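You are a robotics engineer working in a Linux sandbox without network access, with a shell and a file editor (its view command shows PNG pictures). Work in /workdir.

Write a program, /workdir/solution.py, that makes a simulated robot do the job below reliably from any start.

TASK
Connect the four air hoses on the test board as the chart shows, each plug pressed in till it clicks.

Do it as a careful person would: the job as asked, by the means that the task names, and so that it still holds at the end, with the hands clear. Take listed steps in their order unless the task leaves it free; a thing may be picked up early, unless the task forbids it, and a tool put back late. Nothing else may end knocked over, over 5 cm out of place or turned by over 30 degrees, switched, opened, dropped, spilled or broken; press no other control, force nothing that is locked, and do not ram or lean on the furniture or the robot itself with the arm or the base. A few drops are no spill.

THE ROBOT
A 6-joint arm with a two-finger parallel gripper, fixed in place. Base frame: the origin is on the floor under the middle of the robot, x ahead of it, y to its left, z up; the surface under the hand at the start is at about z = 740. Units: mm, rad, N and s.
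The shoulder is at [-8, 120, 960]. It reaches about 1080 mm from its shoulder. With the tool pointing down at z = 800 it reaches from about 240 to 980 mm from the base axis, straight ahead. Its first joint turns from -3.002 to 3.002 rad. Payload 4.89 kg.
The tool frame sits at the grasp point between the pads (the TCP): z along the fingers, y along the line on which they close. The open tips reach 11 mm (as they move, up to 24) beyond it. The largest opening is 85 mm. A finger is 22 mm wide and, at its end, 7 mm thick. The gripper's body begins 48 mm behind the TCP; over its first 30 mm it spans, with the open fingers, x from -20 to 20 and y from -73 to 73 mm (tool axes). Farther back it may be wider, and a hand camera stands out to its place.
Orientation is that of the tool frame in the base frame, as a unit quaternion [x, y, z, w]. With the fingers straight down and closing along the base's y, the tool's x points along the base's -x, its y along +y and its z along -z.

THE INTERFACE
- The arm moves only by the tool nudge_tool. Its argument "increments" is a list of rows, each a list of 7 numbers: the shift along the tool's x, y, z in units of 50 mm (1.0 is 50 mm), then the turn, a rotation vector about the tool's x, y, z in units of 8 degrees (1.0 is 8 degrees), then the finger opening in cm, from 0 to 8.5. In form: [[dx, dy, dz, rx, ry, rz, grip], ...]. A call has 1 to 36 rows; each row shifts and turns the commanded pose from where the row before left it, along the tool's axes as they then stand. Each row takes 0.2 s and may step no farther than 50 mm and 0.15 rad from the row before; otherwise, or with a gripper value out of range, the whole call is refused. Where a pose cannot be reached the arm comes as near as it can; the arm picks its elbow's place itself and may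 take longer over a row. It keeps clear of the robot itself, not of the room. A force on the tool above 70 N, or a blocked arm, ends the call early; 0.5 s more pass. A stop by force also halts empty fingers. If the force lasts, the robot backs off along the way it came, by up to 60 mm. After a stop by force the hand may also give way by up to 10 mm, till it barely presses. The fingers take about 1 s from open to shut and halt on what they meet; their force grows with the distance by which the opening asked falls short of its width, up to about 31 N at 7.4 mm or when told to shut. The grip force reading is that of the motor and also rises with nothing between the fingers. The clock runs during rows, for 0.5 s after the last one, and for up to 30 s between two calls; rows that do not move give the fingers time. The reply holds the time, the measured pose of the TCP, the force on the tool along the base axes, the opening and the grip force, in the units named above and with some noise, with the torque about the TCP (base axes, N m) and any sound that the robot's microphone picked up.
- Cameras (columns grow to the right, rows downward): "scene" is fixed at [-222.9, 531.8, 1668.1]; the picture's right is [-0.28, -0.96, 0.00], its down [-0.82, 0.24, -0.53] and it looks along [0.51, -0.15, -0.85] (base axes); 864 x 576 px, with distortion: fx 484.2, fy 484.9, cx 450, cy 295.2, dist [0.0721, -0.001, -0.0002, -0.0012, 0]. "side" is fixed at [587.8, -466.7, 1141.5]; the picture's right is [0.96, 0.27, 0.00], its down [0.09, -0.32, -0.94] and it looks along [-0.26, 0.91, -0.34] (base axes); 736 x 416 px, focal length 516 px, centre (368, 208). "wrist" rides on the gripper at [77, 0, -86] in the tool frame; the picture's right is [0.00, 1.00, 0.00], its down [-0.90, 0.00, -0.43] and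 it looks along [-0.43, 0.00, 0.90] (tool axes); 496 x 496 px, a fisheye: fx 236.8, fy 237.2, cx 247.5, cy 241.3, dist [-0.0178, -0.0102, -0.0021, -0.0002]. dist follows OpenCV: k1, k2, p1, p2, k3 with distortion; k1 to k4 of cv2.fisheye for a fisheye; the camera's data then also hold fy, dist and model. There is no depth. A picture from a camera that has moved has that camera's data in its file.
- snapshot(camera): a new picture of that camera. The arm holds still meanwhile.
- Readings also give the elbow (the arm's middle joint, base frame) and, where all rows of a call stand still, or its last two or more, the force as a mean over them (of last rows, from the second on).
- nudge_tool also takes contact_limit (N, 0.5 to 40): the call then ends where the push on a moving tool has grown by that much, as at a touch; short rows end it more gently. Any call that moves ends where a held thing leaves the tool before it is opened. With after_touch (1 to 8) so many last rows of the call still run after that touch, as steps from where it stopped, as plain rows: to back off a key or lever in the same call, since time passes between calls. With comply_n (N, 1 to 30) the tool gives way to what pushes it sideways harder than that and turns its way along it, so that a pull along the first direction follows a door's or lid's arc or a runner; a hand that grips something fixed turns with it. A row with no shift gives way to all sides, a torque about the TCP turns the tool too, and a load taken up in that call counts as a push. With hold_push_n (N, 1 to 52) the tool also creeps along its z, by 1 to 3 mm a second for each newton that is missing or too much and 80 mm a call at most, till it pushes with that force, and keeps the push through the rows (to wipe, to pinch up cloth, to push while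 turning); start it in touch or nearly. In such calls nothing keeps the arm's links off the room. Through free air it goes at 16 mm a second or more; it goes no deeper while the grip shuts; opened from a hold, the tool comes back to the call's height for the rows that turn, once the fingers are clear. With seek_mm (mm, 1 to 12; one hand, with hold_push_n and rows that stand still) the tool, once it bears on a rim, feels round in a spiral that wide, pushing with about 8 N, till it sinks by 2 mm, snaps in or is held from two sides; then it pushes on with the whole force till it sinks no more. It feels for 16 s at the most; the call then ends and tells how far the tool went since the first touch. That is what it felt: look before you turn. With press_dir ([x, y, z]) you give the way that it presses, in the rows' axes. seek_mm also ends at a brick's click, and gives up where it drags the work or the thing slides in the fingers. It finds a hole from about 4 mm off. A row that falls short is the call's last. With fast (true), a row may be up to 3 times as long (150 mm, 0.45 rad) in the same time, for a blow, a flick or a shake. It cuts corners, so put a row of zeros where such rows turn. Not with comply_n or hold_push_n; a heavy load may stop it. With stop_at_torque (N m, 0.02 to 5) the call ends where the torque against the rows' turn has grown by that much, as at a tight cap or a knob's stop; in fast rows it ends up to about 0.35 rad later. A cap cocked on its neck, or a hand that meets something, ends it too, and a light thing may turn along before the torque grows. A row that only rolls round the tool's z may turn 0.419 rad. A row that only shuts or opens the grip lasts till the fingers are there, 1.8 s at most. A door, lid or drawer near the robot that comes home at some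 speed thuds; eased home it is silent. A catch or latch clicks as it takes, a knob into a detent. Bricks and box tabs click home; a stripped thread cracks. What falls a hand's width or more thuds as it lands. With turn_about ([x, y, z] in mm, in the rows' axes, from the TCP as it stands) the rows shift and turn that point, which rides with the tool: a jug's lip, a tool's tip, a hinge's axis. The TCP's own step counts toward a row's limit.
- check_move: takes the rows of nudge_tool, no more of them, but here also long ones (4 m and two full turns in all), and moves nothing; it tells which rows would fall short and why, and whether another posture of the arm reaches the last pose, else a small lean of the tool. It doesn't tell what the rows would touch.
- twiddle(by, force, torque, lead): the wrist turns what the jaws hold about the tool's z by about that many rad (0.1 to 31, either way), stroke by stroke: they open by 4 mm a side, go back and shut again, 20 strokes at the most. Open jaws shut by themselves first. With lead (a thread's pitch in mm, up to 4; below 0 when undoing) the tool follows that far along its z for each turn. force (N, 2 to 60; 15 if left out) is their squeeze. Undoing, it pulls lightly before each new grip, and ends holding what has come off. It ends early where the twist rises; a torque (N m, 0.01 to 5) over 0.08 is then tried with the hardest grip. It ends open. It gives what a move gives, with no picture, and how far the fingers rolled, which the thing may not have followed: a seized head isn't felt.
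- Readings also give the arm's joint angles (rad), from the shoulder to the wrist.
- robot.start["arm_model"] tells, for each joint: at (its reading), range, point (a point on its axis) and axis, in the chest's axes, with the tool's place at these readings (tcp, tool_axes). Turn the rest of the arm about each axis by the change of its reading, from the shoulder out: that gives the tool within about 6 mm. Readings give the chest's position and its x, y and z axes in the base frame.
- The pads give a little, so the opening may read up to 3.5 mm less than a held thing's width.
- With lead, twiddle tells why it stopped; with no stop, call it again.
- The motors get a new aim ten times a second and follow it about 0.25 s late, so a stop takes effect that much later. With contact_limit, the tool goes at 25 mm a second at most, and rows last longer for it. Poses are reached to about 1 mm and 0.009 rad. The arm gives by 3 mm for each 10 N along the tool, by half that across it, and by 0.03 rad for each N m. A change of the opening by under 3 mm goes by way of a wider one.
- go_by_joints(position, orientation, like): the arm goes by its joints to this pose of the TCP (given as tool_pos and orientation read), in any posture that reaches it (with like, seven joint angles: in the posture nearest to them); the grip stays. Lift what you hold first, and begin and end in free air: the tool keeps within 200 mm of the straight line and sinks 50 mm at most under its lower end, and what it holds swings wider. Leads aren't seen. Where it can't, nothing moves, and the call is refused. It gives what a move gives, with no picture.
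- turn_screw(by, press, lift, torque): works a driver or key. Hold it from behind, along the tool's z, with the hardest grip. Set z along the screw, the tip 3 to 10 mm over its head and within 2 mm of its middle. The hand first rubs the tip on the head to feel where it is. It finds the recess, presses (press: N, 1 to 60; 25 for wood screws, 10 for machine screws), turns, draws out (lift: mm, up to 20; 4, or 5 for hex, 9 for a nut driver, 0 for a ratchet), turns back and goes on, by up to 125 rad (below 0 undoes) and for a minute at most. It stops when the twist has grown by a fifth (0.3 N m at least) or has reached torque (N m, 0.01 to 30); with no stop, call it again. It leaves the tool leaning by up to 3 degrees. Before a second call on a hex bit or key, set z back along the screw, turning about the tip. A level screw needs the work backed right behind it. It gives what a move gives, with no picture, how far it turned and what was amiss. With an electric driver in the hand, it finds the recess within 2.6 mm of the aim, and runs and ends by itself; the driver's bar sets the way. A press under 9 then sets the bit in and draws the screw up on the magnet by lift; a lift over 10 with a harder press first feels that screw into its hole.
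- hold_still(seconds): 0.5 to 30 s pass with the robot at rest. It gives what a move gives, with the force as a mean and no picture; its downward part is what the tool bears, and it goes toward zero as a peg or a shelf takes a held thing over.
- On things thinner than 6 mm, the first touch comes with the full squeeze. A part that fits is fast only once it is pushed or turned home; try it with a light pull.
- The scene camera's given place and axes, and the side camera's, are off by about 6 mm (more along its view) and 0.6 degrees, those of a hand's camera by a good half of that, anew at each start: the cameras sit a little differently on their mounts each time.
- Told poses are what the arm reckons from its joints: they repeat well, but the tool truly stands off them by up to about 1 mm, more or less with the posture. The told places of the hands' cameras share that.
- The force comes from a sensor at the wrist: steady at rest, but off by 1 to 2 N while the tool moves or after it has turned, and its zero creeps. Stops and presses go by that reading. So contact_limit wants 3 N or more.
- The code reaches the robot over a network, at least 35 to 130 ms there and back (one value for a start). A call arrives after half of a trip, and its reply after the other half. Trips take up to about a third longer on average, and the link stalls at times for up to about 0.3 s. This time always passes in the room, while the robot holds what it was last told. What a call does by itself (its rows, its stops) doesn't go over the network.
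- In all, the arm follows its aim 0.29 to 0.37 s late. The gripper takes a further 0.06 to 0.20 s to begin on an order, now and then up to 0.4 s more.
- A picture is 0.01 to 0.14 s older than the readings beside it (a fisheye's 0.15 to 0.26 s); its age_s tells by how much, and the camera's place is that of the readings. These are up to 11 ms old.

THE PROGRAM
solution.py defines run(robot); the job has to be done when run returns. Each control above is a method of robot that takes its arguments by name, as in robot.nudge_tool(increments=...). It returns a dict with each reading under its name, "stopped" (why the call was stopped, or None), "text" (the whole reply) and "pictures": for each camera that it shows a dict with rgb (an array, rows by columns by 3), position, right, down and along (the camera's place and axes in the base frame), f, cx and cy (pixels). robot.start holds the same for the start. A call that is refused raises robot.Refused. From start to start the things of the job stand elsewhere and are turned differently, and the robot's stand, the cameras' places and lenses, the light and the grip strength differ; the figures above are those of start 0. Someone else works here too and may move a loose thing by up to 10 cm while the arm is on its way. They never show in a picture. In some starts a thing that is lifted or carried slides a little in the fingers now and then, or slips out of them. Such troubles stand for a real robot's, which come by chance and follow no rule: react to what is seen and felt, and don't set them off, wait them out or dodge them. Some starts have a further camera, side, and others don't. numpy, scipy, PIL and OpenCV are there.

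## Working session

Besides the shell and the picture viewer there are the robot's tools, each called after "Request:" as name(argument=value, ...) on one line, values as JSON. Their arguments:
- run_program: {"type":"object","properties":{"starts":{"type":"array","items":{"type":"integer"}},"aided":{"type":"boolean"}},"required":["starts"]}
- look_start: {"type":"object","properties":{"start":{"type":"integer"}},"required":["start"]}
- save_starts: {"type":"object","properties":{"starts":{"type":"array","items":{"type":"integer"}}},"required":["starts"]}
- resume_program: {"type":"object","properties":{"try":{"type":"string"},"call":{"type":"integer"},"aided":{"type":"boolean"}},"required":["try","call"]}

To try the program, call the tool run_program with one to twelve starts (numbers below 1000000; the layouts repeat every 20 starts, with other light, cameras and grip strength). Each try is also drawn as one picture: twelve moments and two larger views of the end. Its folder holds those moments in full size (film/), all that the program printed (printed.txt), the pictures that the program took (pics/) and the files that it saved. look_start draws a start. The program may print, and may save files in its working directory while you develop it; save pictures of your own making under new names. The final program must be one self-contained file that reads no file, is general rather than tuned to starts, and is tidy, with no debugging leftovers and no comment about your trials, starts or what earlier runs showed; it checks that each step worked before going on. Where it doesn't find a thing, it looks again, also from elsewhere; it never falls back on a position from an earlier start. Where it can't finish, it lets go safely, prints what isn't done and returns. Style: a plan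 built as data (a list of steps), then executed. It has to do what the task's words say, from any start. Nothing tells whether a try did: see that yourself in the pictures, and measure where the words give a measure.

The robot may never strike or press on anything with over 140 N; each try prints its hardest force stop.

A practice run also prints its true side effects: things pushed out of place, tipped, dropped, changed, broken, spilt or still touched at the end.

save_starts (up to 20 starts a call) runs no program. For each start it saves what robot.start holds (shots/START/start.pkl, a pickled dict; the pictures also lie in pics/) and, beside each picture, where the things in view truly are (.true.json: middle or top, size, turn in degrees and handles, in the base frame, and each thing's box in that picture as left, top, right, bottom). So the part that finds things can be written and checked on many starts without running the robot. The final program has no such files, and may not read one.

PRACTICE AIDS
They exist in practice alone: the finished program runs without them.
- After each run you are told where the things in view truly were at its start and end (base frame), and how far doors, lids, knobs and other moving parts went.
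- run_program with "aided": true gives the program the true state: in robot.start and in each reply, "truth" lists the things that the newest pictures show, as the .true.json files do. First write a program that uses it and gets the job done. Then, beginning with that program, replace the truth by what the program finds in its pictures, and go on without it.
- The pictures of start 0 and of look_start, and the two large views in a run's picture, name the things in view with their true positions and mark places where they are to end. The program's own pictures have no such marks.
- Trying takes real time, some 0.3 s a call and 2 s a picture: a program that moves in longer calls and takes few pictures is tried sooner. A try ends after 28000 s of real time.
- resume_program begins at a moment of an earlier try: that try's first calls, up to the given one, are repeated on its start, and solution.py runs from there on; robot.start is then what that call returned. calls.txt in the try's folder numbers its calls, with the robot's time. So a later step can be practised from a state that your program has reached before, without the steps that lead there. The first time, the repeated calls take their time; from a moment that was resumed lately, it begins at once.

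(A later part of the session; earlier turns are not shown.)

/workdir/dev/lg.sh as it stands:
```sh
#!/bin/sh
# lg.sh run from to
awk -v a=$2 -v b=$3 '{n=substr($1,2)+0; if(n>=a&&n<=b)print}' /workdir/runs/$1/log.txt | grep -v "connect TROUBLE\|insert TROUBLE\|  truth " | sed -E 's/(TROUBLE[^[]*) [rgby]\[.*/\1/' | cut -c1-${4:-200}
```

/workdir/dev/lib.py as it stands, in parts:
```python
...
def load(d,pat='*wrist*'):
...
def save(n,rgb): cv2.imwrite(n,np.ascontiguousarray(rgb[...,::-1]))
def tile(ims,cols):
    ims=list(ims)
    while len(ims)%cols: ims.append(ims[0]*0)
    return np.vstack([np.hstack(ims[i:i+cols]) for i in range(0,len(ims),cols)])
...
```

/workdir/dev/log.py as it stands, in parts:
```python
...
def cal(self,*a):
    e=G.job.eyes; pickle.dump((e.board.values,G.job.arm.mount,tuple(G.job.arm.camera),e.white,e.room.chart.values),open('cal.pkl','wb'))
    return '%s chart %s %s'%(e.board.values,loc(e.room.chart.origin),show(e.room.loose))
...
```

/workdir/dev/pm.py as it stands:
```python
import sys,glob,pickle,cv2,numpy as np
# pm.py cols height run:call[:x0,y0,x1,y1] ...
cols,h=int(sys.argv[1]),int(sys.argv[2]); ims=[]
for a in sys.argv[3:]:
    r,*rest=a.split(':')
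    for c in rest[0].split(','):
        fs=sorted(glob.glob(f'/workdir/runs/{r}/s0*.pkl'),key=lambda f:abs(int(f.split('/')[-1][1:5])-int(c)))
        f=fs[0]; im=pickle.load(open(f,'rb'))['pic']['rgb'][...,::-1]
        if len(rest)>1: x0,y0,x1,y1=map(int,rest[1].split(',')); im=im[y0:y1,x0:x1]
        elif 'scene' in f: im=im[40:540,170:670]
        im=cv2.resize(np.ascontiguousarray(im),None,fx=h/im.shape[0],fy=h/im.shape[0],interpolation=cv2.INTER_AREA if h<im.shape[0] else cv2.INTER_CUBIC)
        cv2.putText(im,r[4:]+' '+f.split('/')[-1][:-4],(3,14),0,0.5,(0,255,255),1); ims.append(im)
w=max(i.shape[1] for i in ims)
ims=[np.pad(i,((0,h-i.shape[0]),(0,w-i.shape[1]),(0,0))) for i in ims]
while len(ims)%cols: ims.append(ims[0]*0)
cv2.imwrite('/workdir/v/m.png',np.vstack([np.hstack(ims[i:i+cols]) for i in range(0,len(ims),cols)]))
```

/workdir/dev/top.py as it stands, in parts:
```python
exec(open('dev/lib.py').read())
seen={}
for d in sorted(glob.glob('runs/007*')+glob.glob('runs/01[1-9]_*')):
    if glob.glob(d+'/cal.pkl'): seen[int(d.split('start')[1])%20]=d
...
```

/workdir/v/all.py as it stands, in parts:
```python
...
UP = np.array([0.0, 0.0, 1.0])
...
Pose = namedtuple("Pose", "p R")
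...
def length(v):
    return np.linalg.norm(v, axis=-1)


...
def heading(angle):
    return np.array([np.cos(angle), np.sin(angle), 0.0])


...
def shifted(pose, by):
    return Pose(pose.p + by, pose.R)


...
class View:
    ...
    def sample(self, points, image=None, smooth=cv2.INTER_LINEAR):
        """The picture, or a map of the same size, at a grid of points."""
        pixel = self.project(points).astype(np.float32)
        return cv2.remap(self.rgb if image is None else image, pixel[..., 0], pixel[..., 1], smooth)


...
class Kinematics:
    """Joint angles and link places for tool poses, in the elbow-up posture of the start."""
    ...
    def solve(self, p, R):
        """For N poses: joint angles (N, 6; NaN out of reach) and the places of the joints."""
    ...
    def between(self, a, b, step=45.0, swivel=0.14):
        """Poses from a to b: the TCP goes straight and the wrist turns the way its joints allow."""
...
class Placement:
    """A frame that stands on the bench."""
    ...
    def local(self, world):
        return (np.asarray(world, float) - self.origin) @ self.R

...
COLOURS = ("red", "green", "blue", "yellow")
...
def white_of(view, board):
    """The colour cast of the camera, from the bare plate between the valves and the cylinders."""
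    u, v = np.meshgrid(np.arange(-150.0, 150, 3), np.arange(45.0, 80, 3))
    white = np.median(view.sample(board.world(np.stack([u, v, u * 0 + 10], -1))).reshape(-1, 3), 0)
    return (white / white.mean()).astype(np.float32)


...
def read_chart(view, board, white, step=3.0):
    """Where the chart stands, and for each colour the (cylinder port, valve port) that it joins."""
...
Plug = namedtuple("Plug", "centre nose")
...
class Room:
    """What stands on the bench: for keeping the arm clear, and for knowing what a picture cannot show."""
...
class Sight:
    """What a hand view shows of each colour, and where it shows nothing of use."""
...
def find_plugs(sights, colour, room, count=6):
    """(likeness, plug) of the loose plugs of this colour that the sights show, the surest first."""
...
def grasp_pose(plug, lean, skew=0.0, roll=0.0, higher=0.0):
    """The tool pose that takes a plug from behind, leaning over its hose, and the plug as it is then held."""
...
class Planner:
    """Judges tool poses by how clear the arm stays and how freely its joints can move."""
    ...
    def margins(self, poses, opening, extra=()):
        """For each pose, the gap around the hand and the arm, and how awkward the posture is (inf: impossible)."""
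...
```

View /workdir/v/m.png

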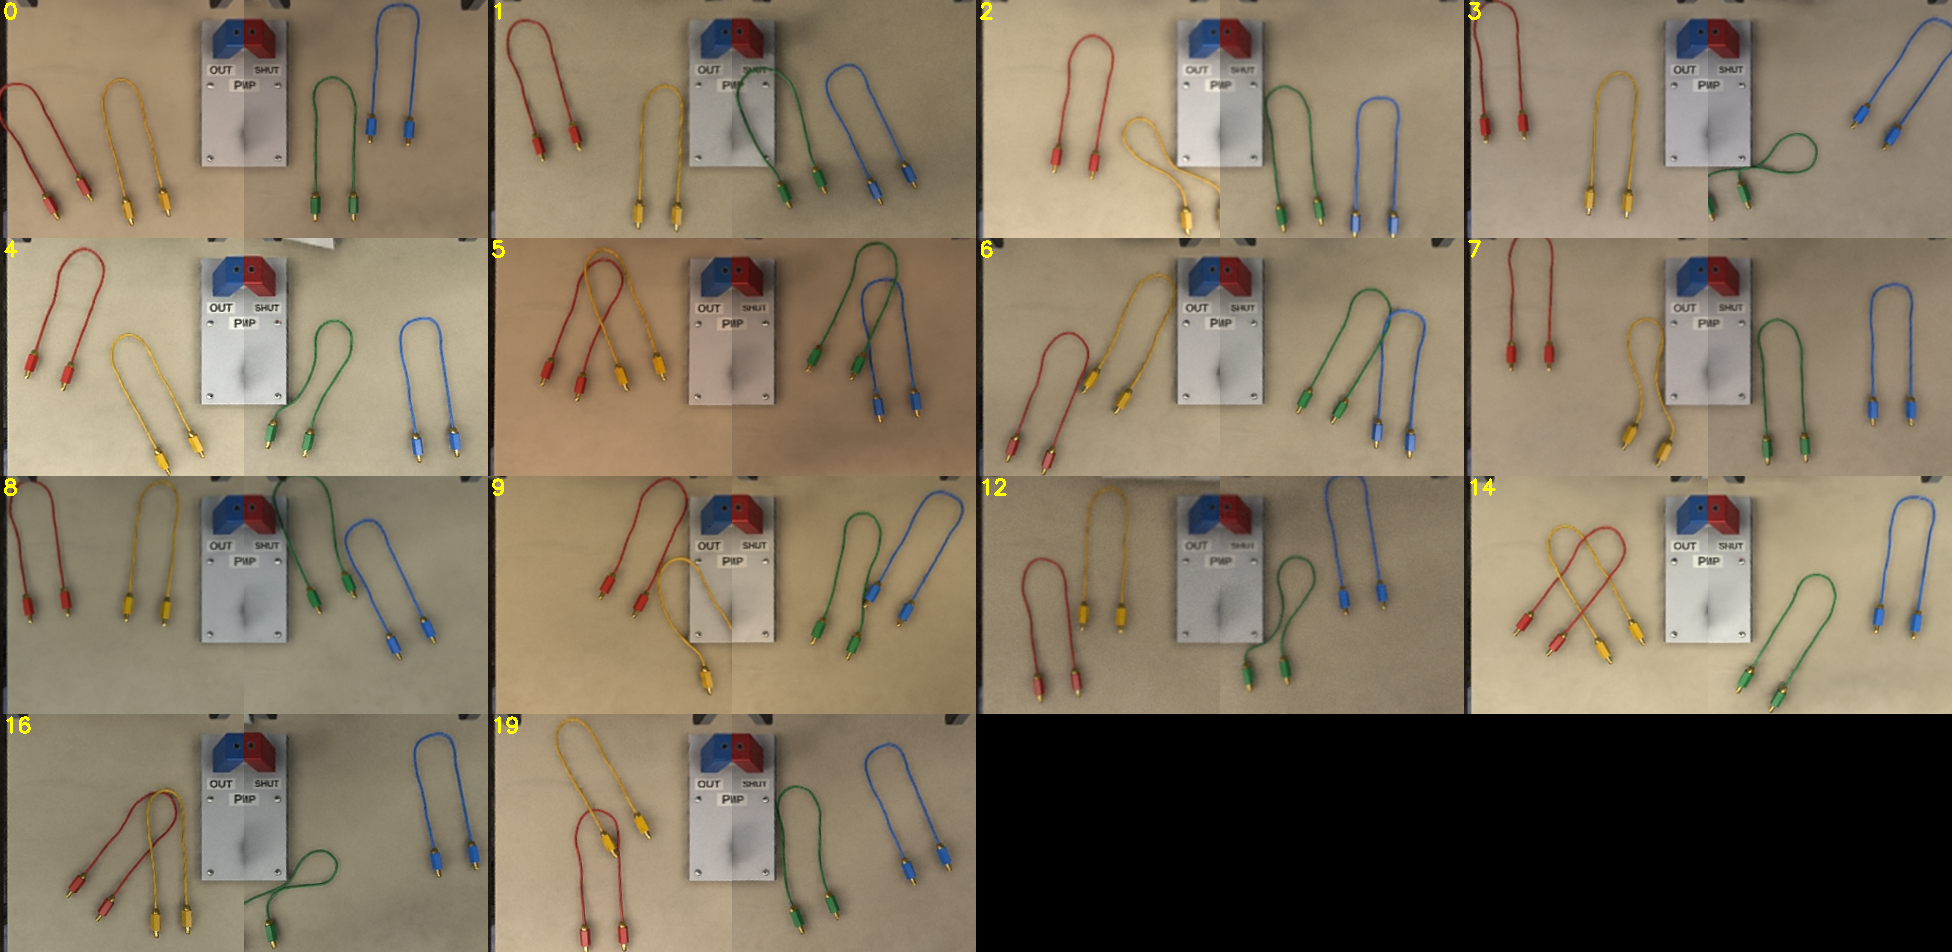

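```bash
cd /workdir && dev/lg.sh 012_start0 302 374 175 | grep -v "lower\|search"; python3 dev/pm.py 4 420 012_start0:306,308,314,321,347,365,368,374
```

```text
[304 t581]  connect -> None b[-89   0  63] y-155 t0 b[206  97  15] y-17 t56
[304 t581]  connect blue PUSH IN
[310 t597]   examine -> [Plug([205.9  97.7  13.5] 124° p14.8), []] b[-89   0  63] y-155 t0 b[206  97  15] y-17 t56
[310 t597]   move_aside blue Plug([205.9  97.7  13.5] 124° p14.8) []
[311 t597]    take blue Plug([205.9  97.7  13.5] 124° p14.8) Grasp(lean -15 open 34 cost 0.0 head 124)
[314 t605]     confirm TROUBLE the blue plug has moved
[316 t605]    take TROUBLE the blue plug has moved
[316 t605]   move_aside TROUBLE the blue plug has moved
[317 t608]  connect blue PUSH IN
[323 t627]   examine TROUBLE the blue plug is not where it seemed to be
[326 t629]  connect blue PUSH IN
[332 t648]   examine TROUBLE the blue plug is not where it seemed to be
[335 t651]  connect blue PUSH IN
[341 t670]   examine -> [Plug([203.7  98.1  16.6] -22° p-31.6), []] b[-89   0  63] y-155 t0 b[207  97  14] y-16 t59
[342 t670]   take blue Plug([203.7  98.1  16.6] -22° p-31.6) Grasp(lean 40 open 34 cost 0.5 head -46)
[350 t690]   take TROUBLE the fingers did not close on the blue plug alone
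[353 t692]  connect blue PUSH IN
[359 t708]   examine -> [Plug([207.7 112.6  15. ] -7° p-26.4), []] b[-89   0  63] y-155 t0 b[210 112  13] y-8 t63
[360 t708]   take blue Plug([207.7 112.6  15. ] -7° p-26.4) Grasp(lean 40 open 34 cost 2.8 head -37)
[367 t728]   take TROUBLE the blue plug is not between the fingers
[372 t738]     ! lay_down stopped in row 27: the force on the tool passed its limit at  [-95.7  78.5 167. ] [15.3, -16.3, -12.0] 2.7
[372 t738]   lay_down TROUBLE the hand was stopped on its way
[374 t738]  get_clear TROUBLE the hand was stopped on its way
```

View /workdir/v/m.png

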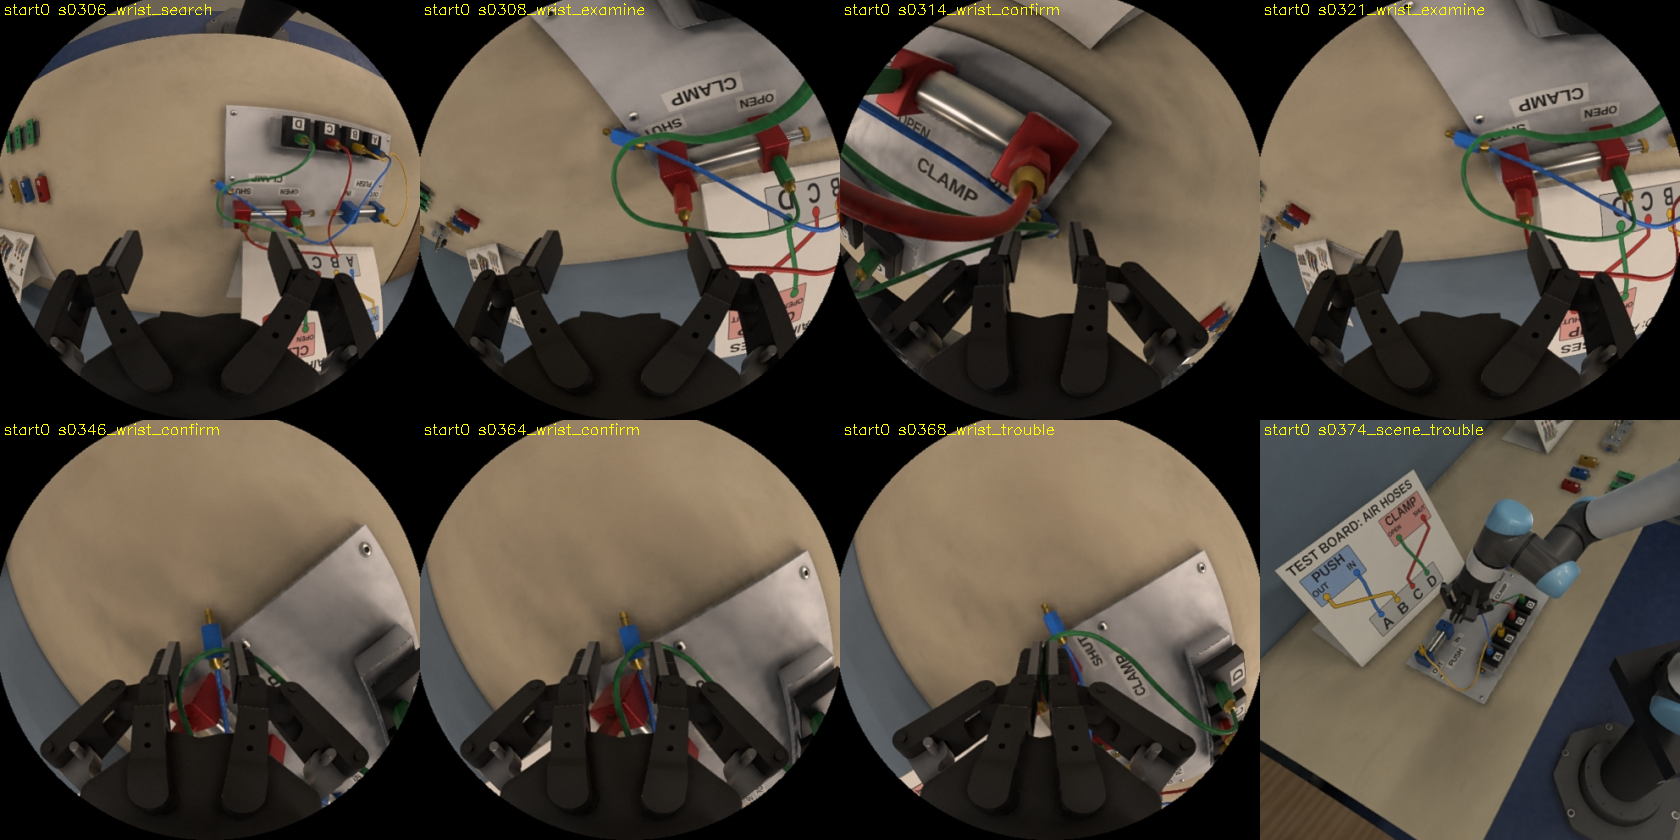

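```bash
cd /workdir && python3 - <<'EOF'
import pickle,glob,cv2,numpy as np
ims=[]
for f in ['009_start0/s049_scene_hang','009_start0/s050_scene_hang','009_start0/s052_scene_done','009_start0/s069_scene_hang','009_start0/s070_scene_hang','009_start0/s074_scene_fail']:
    x=pickle.load(open('runs/'+f+'.pkl','rb')); im=np.ascontiguousarray(x['pic']['rgb'][:,130:730,::-1]); cv2.putText(im,f,(3,14),0,0.5,(0,255,255),1); ims.append(im)
    b=pickle.load(open('runs/009_start0/cal.pkl','rb'))[0]; c,s=np.cos(b[3]),np.sin(b[3]); R=np.array([[c,-s,0],[s,c,0],[0,0,1]])
    L=lambda p:((np.array(p)-b[:3])@R).round()
    print(f,'tool',L(x['p']),[(t['name'][0],L(t['centre']),t['tilt']) for t in x['truth'] if t['name'] in('red plug','blue plug')])
cv2.imwrite('v/m.png',cv2.resize(np.vstack([np.hstack(ims[:3]),np.hstack(ims[3:])]),None,fx=.85,fy=.85,interpolation=cv2.INTER_AREA))
EOF
dev/lg.sh 012_start2 292 304 170; dev/lg.sh 012_start9 490 590 150 | grep -v "lower\|search\|^.*connect blue"; dev/lg.sh 012_start4 186 194 170
```

```text
009_start0/s049_scene_hang tool [-424.  -10.  430.] [('b', array([333.,  15.,   7.]), 90), ('b', array([393.,  10.,   7.]), 90), ('r', array([-431.,  -26.,   54.]), 16), ('r', array([-425.,   -9.,  404.]), 40)]
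009_start0/s050_scene_hang tool [278.  55. 534.] [('b', array([333.,  15.,   7.]), 90), ('b', array([393.,  10.,   7.]), 90), ('r', array([351.,  22., 149.]), 2), ('r', array([279.,  55., 508.]), 42)]
009_start0/s052_scene_done tool [138. 165. 229.] [('b', array([333.,  15.,   7.]), 90), ('b', array([393.,  10.,   7.]), 90), ('r', array([380., -22.,   8.]), 85), ('r', array([171., 142.,  66.]), 1)]
009_start0/s069_scene_hang tool [339.  94. 430.] [('b', array([340.,  94., 404.]), 40), ('b', array([340.,  63.,  57.]), 19), ('r', array([31.,  0., 63.]), 1), ('r', array([170., 142.,  66.]), 1)]
009_start0/s070_scene_hang tool [-265.   49.  531.] [('b', array([-264.,   49.,  505.]), 50), ('b', array([-282.,  -31.,  144.]), 10), ('r', array([31.,  0., 63.]), 1), ('r', array([170., 142.,  66.]), 1)]
009_start0/s074_scene_fail tool [-54. 146.  92.] [('b', array([-70., 139.,  77.]), 2), ('b', array([-268.,  296.,    7.]), 90), ('r', array([31.,  0., 63.]), 1), ('r', array([170., 142.,  66.]), 1)]
[292 t565]   examine -> [Plug([ 345.6 -134.1    7. ] -92° p0.0), [Plug([ 405.8 -136.4    7.5] -91° p0.4)]] b[ 345 -136    7] y-92 t90 b[ 405 -139    7] y-92 t90
[293 t565]   take blue Plug([ 345.6 -134.1    7. ] -92° p0.0) Grasp(lean 50 open 34 cost 0.0 head -92)
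[299 t580]    lower -> 0.9 
[301 t583]   take TROUBLE the blue plug is not between the fingers
[304 t584]     ! get_clear stopped in row 1: the held thing left the tool; the commande  [ 346.  -119.    85.3] [0.1, -0.4, -0.4] 0.0
[492 t939]   examine -> [Plug([251.6 109.1  15.1] -29° p-28.3), []] b[-75 143  65] y-175 t1 b[254 109  14] y-17 t62
[493 t939]   take blue Plug([251.6 109.1  15.1] -29° p-28.3) Grasp(lean 45 open 34 cost 0.0 head -7)
[502 t956]   take TROUBLE the blue plug is not between the fingers
[505 t957]     ! get_clear stopped in row 1: the held thing left the tool; the commande  [251.2 120.5  96.5] [-0.6, 0.3, 0.2] 0.0
[513 t978]   examine -> [Plug([251.4 155.2   8.7] -9° p-5.1), []] b[-75 143  65] y-175 t1 b[254 155   9] y-1 t85
[513 t978]   move_aside blue Plug([251.4 155.2   8.7] -9° p-5.1) []
[514 t978]    take blue Plug([251.4 155.2   8.7] -9° p-5.1) Grasp(lean 0 open 34 cost 0.0 head -9)
[521 t997]    take -> None Held([ 0.   0.  17.3] lean 0.0 skew 0.0) open 15.6
[525 t1006]    lay_down -> None {red:[], green:[], blue:[Plug([253.  155.1   7. ] 0° p-90.0)], yellow:[Plug([-125.1  -41.5   17.4] -44° p-37.2)]}
[525 t1006]   move_aside -> None 
[531 t1023]   examine -> [Plug([251.  156.    8.8] -8° p-5.4), []] b[-75 143  65] y-175 t1 b[255 156   9] y0 t84
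[531 t1023]   move_aside blue Plug([251.  156.    8.8] -8° p-5.4) []
[532 t1023]    take blue Plug([251.  156.    8.8] -8° p-5.4) Grasp(lean 0 open 34 cost 0.0 head -8)
[542 t1046]    take -> None Held([-0.   0.  17.7] lean 0.0 skew 0.0) open 16.0
[547 t1061]    lay_down -> None {red:[], green:[], blue:[Plug([-280.  -75.    7.] -133° p0.0)], yellow:[Plug([-125.1  -41.5   17.4] -44° p-37.2)]}
[547 t1061]   move_aside -> None 
[555 t1080]   examine -> [Plug([-279.9  -69.6    7. ] -145° p0.0), [Plug([-193.1    8.9   18. ] -77° p2.3)]] b[-75 143  65] y-175 t1 b[-282  -70    8]
[556 t1080]   take blue Plug([-279.9  -69.6    7. ] -145° p0.0) Grasp(lean 45 open 34 cost 0.0 head -146)
[565 t1098]   take TROUBLE the blue plug is not between the fingers
[568 t1099]     ! get_clear stopped in row 1: the held thing left the tool; the commande  [-266.4  -60.8   86.2] [0.3, -0.1, -0.4] 0.0
[578 t1122]   examine -> [Plug([-254.4  -36.9    8.6] -161° p-4.3), [Plug([-193.2    9.8   17.6] -76° p3.4)]] b[-75 143  65] y-175 t1 b[-256  -37    9
[579 t1122]   take blue Plug([-254.4  -36.9    8.6] -161° p-4.3) Grasp(lean 50 open 34 cost 0.0 head -161)
[586 t1140]   take -> None Held([-3.1  0.  24.3] lean 50.0 skew 0.0) open 16.0
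[586 t1140]   insert A 75°
[587 t1143]     ! carry stopped in row 10: the held thing left the tool; the command thud [-210.9  -28.6  179.5] [-1.9, -0.6, 0.2] 0.0
[587 t1143]    carry TROUBLE the blue plug is not between the fingers
[186 t347]  connect -> None y[-31   0  63] y-115 t1 y[-170  142   63] y44 t0
[186 t347]  connect red C
[188 t351]   search -> [Plug([-410.5    1.5    8.2] -108° p1.2), Plug([-467.4   20.     8.1] -108° p1.2)] r[-469   18    7] y-108 t90 r[-412   -1    7] y-108 t90
[192 t365]   examine -> [Plug([-410.6    1.7    7. ] -108° p0.0), [Plug([-468.    20.7    7.1] -108° p0.3)]] r[-469   18    7] y-108 t90 r[-412   -1    7] y-108 t90
[193 t365]   take red Plug([-410.6    1.7    7. ] -108° p0.0) Grasp(lean 55 open 34 cost 0.4 head -116)
[193 t365]   take TROUBLE there is no free way for the arm
```

View /workdir/v/m.png

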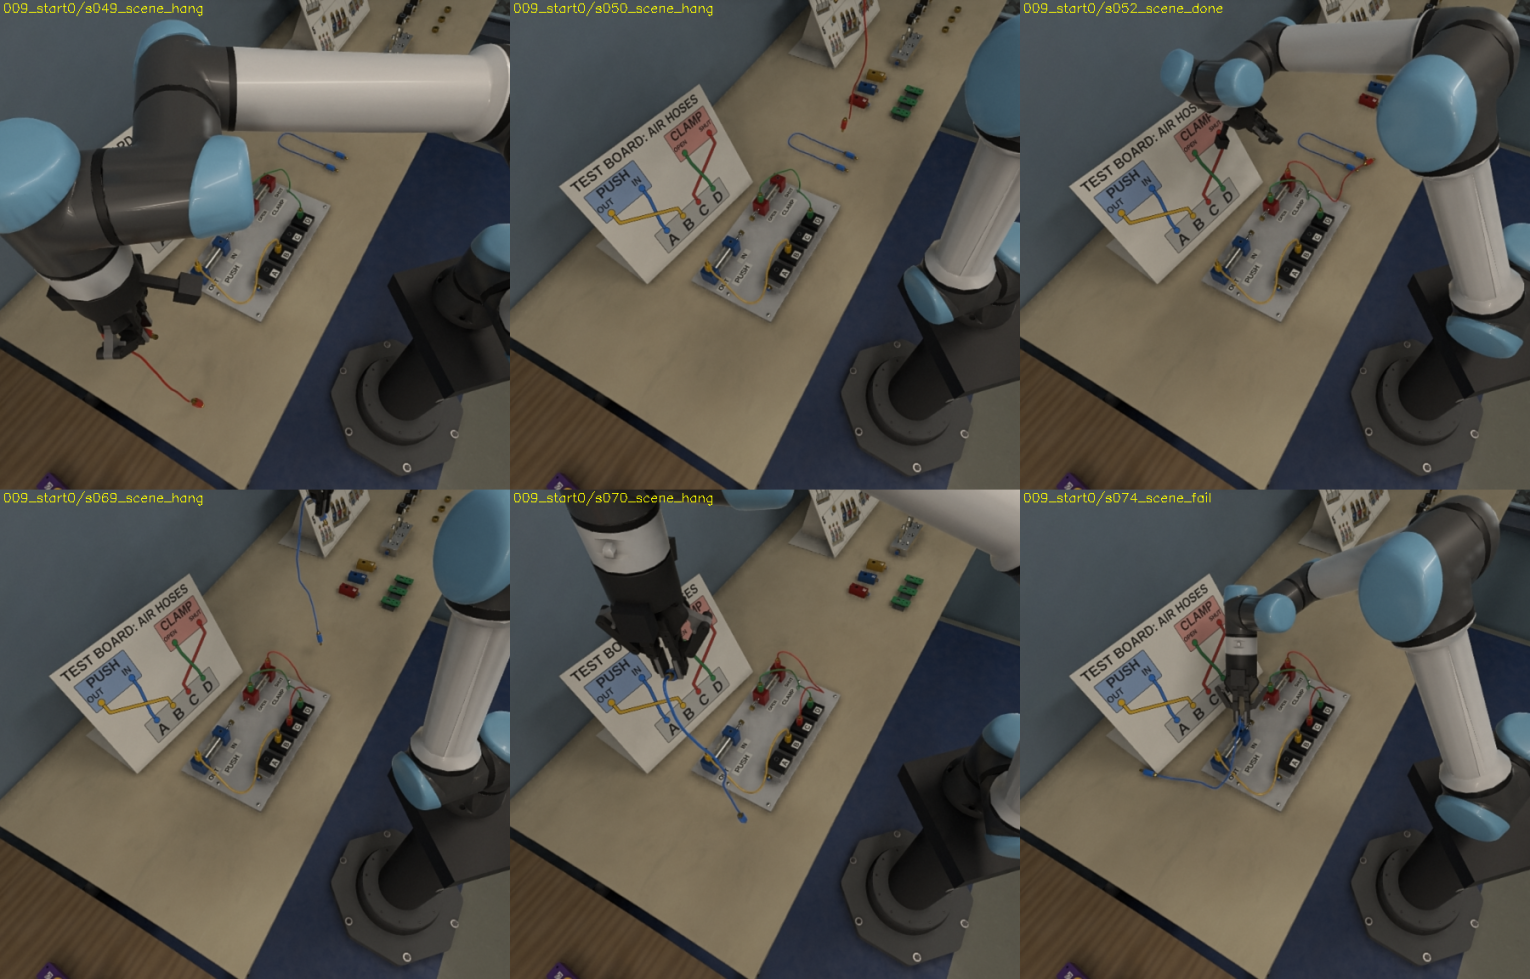

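```bash
cd /workdir && cat >> dev/lib.py <<'EOF'
def world(d):
    c=pickle.load(open(d+'/cal.pkl','rb')); b,vs=load(d); k=int(d.split('start')[1])%20
    kin=Kinematics(pickle.load(open(f'/workdir/shots/{k}/start.pkl','rb')))
    if len(c)>3: white,chart=c[3],Placement(*c[4])
    else: white=white_of(vs[0],b); chart=read_chart(vs[4],b,white)[0]
    room=Room(b,chart,kin); return b,vs,white,room,Planner(room,kin)
EOF
cat > dev/t3.py <<'EOF'
exec(open('dev/lib.py').read())
b,vs,white,room,pl=world('runs/012_start4')
v=[v for v in vs if v.x['call']==192][0]; room.seated=v.x['seated']
plug=Plug(b.world([-410.6,1.7,7]),b.R@heading(np.radians(-108)))
g=grasp_pose(plug,np.radians(55),0.14)[0]; goal=shifted(g,35*UP)
print('base',b.local(pl.kin.base))
for H in (170,270,370):
    ends=[Pose(np.r_[e.p[:2],max(e.p[2],740+H)],e.R) for e in (v.tool,goal)]
    P=pl.kin.between(*ends,step=25,swivel=0.3); print(H,pl.margins(P,34)); print(pl.kin.solve(np.array([p.p for p in P]),np.array([p.R for p in P]))[0])
print(pl.kin.limits)
EOF
python3 dev/t3.py
cat > dev/t4.py <<'EOF'
exec(open('dev/lib.py').read())
ims=[]
for d in sorted(glob.glob('runs/007*')+glob.glob('runs/012_start[0247]')):
    b,vs,white,room,pl=world(d); vs=[v for v in vs[:8] if v.tool.R[2,2]<-0.95]; S=[Sight(v,white,room) for v in vs]
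    for c in COLOURS: room.loose[c]=[p for _,p in find_plugs(S,c,room)[:2]]
    u,v=np.meshgrid(np.arange(-520,520,2.),np.arange(260,-180,-2.)); P=b.world(np.stack([u,v,u*0+3],-1))
    M={}
    for c in COLOURS:
        w=[s.view.sample(P,(s.clear&~s.hand&~s.decoy[c]).astype(np.float32))/length(P-s.view.p)**6 for s in S]
        m=sum(wi*s.view.sample(P,s.tint[c]) for wi,s in zip(w,S))/(sum(w)+1e-18)
        for o in COLOURS:
            for p in room.loose[o]:
                if o!=c: m[length(P-p.centre-3*p.nose)<29]=0
        M[c]=cv2.morphologyEx(m.astype(np.float32),cv2.MORPH_OPEN,np.ones((1,1)))>0.35
    out=[]
    for a,c in itertools.combinations(COLOURS,2):
        da=ndimage.distance_transform_edt(~M[a])*2; g=np.sort(da[M[c]])[5]
        if g<60: out.append('%s-%s %.0f'%(a[0],c[0],g))
    print(d,out)
    im=np.dstack([M['red']|M['yellow'],M['green']|M['yellow'],M['blue']]).astype(np.uint8)*255; cv2.putText(im,d[14:],(240,20),0,0.7,(255,255,255),2); ims.append(im)
save('v/m.png',tile(ims,3))
EOF
python3 dev/t4.py
```

```text
base [ 112.68 -537.3   220.16]
170 (array([ 168.32,  164.28,  162.04, -794.74, -794.74,  160.9 ,  163.7 ,  167.65]), array([1.2 ,  inf,  inf,  inf,  inf,  inf, 1.58, 0.47]))
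[[1.48 1.09 0.47 1.09 1.88 2.16]
 [1.43 1.16 0.31 0.96 1.74 1.93]
 [1.39 1.25 0.13 0.83 1.61 1.7 ]
 [1.34  nan  nan  nan 1.47 1.47]
 [1.29  nan  nan  nan 1.34 1.24]
 [1.25 1.22 0.24 0.78 1.2  1.01]
 [1.2  1.15 0.41 0.84 1.06 0.78]
 [1.16 1.09 0.58 0.9  0.93 0.56]]
270 (array([-794.74, -794.74, -794.74, -794.74, -794.74, -794.74, -794.74,  249.46]), array([inf, inf, inf, inf, inf, inf, inf, inf]))
[[1.48  nan  nan  nan 1.88 2.16]
 [1.43  nan  nan  nan 1.74 1.93]
 [1.39  nan  nan  nan 1.61 1.7 ]
 [1.34  nan  nan  nan 1.47 1.47]
 [1.29  nan  nan  nan 1.34 1.24]
 [1.25  nan  nan  nan 1.2  1.01]
 [1.2   nan  nan  nan 1.06 0.78]
 [1.16 1.11 0.28 0.62 0.93 0.56]]
runs/007_start1 ['r-y 52', 'g-b 46']
runs/007_start12 ['r-y 18', 'g-b 40']
runs/007_start14 ['r-y 2']
runs/007_start16 ['r-y 0']
runs/007_start19 ['r-y 2']
runs/007_start3 []
runs/007_start5 ['r-y 0', 'g-b 2']
runs/007_start6 ['r-y 13', 'g-b 2']
runs/007_start8 ['g-b 13']
runs/007_start9 ['r-y 2', 'g-b 16']
runs/012_start0 ['r-y 49', 'g-b 20']
runs/012_start2 ['r-y 38', 'g-b 44']
runs/012_start4 ['r-y 51']
runs/012_start7 []Traceback (most recent call last):
  File "/workdir/dev/t3.py", line 9, in <module>
    P=pl.kin.between(*ends,step=25,swivel=0.3); print(H,pl.margins(P,34)); print(pl.kin.solve(np.array([p.p for p in P]),np.array([p.R for p in P]))[0])
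  File "/workdir/v/all.py", line 206, in between
    raise Trouble("a pose is out of reach")
Trouble: a pose is out of reach
```

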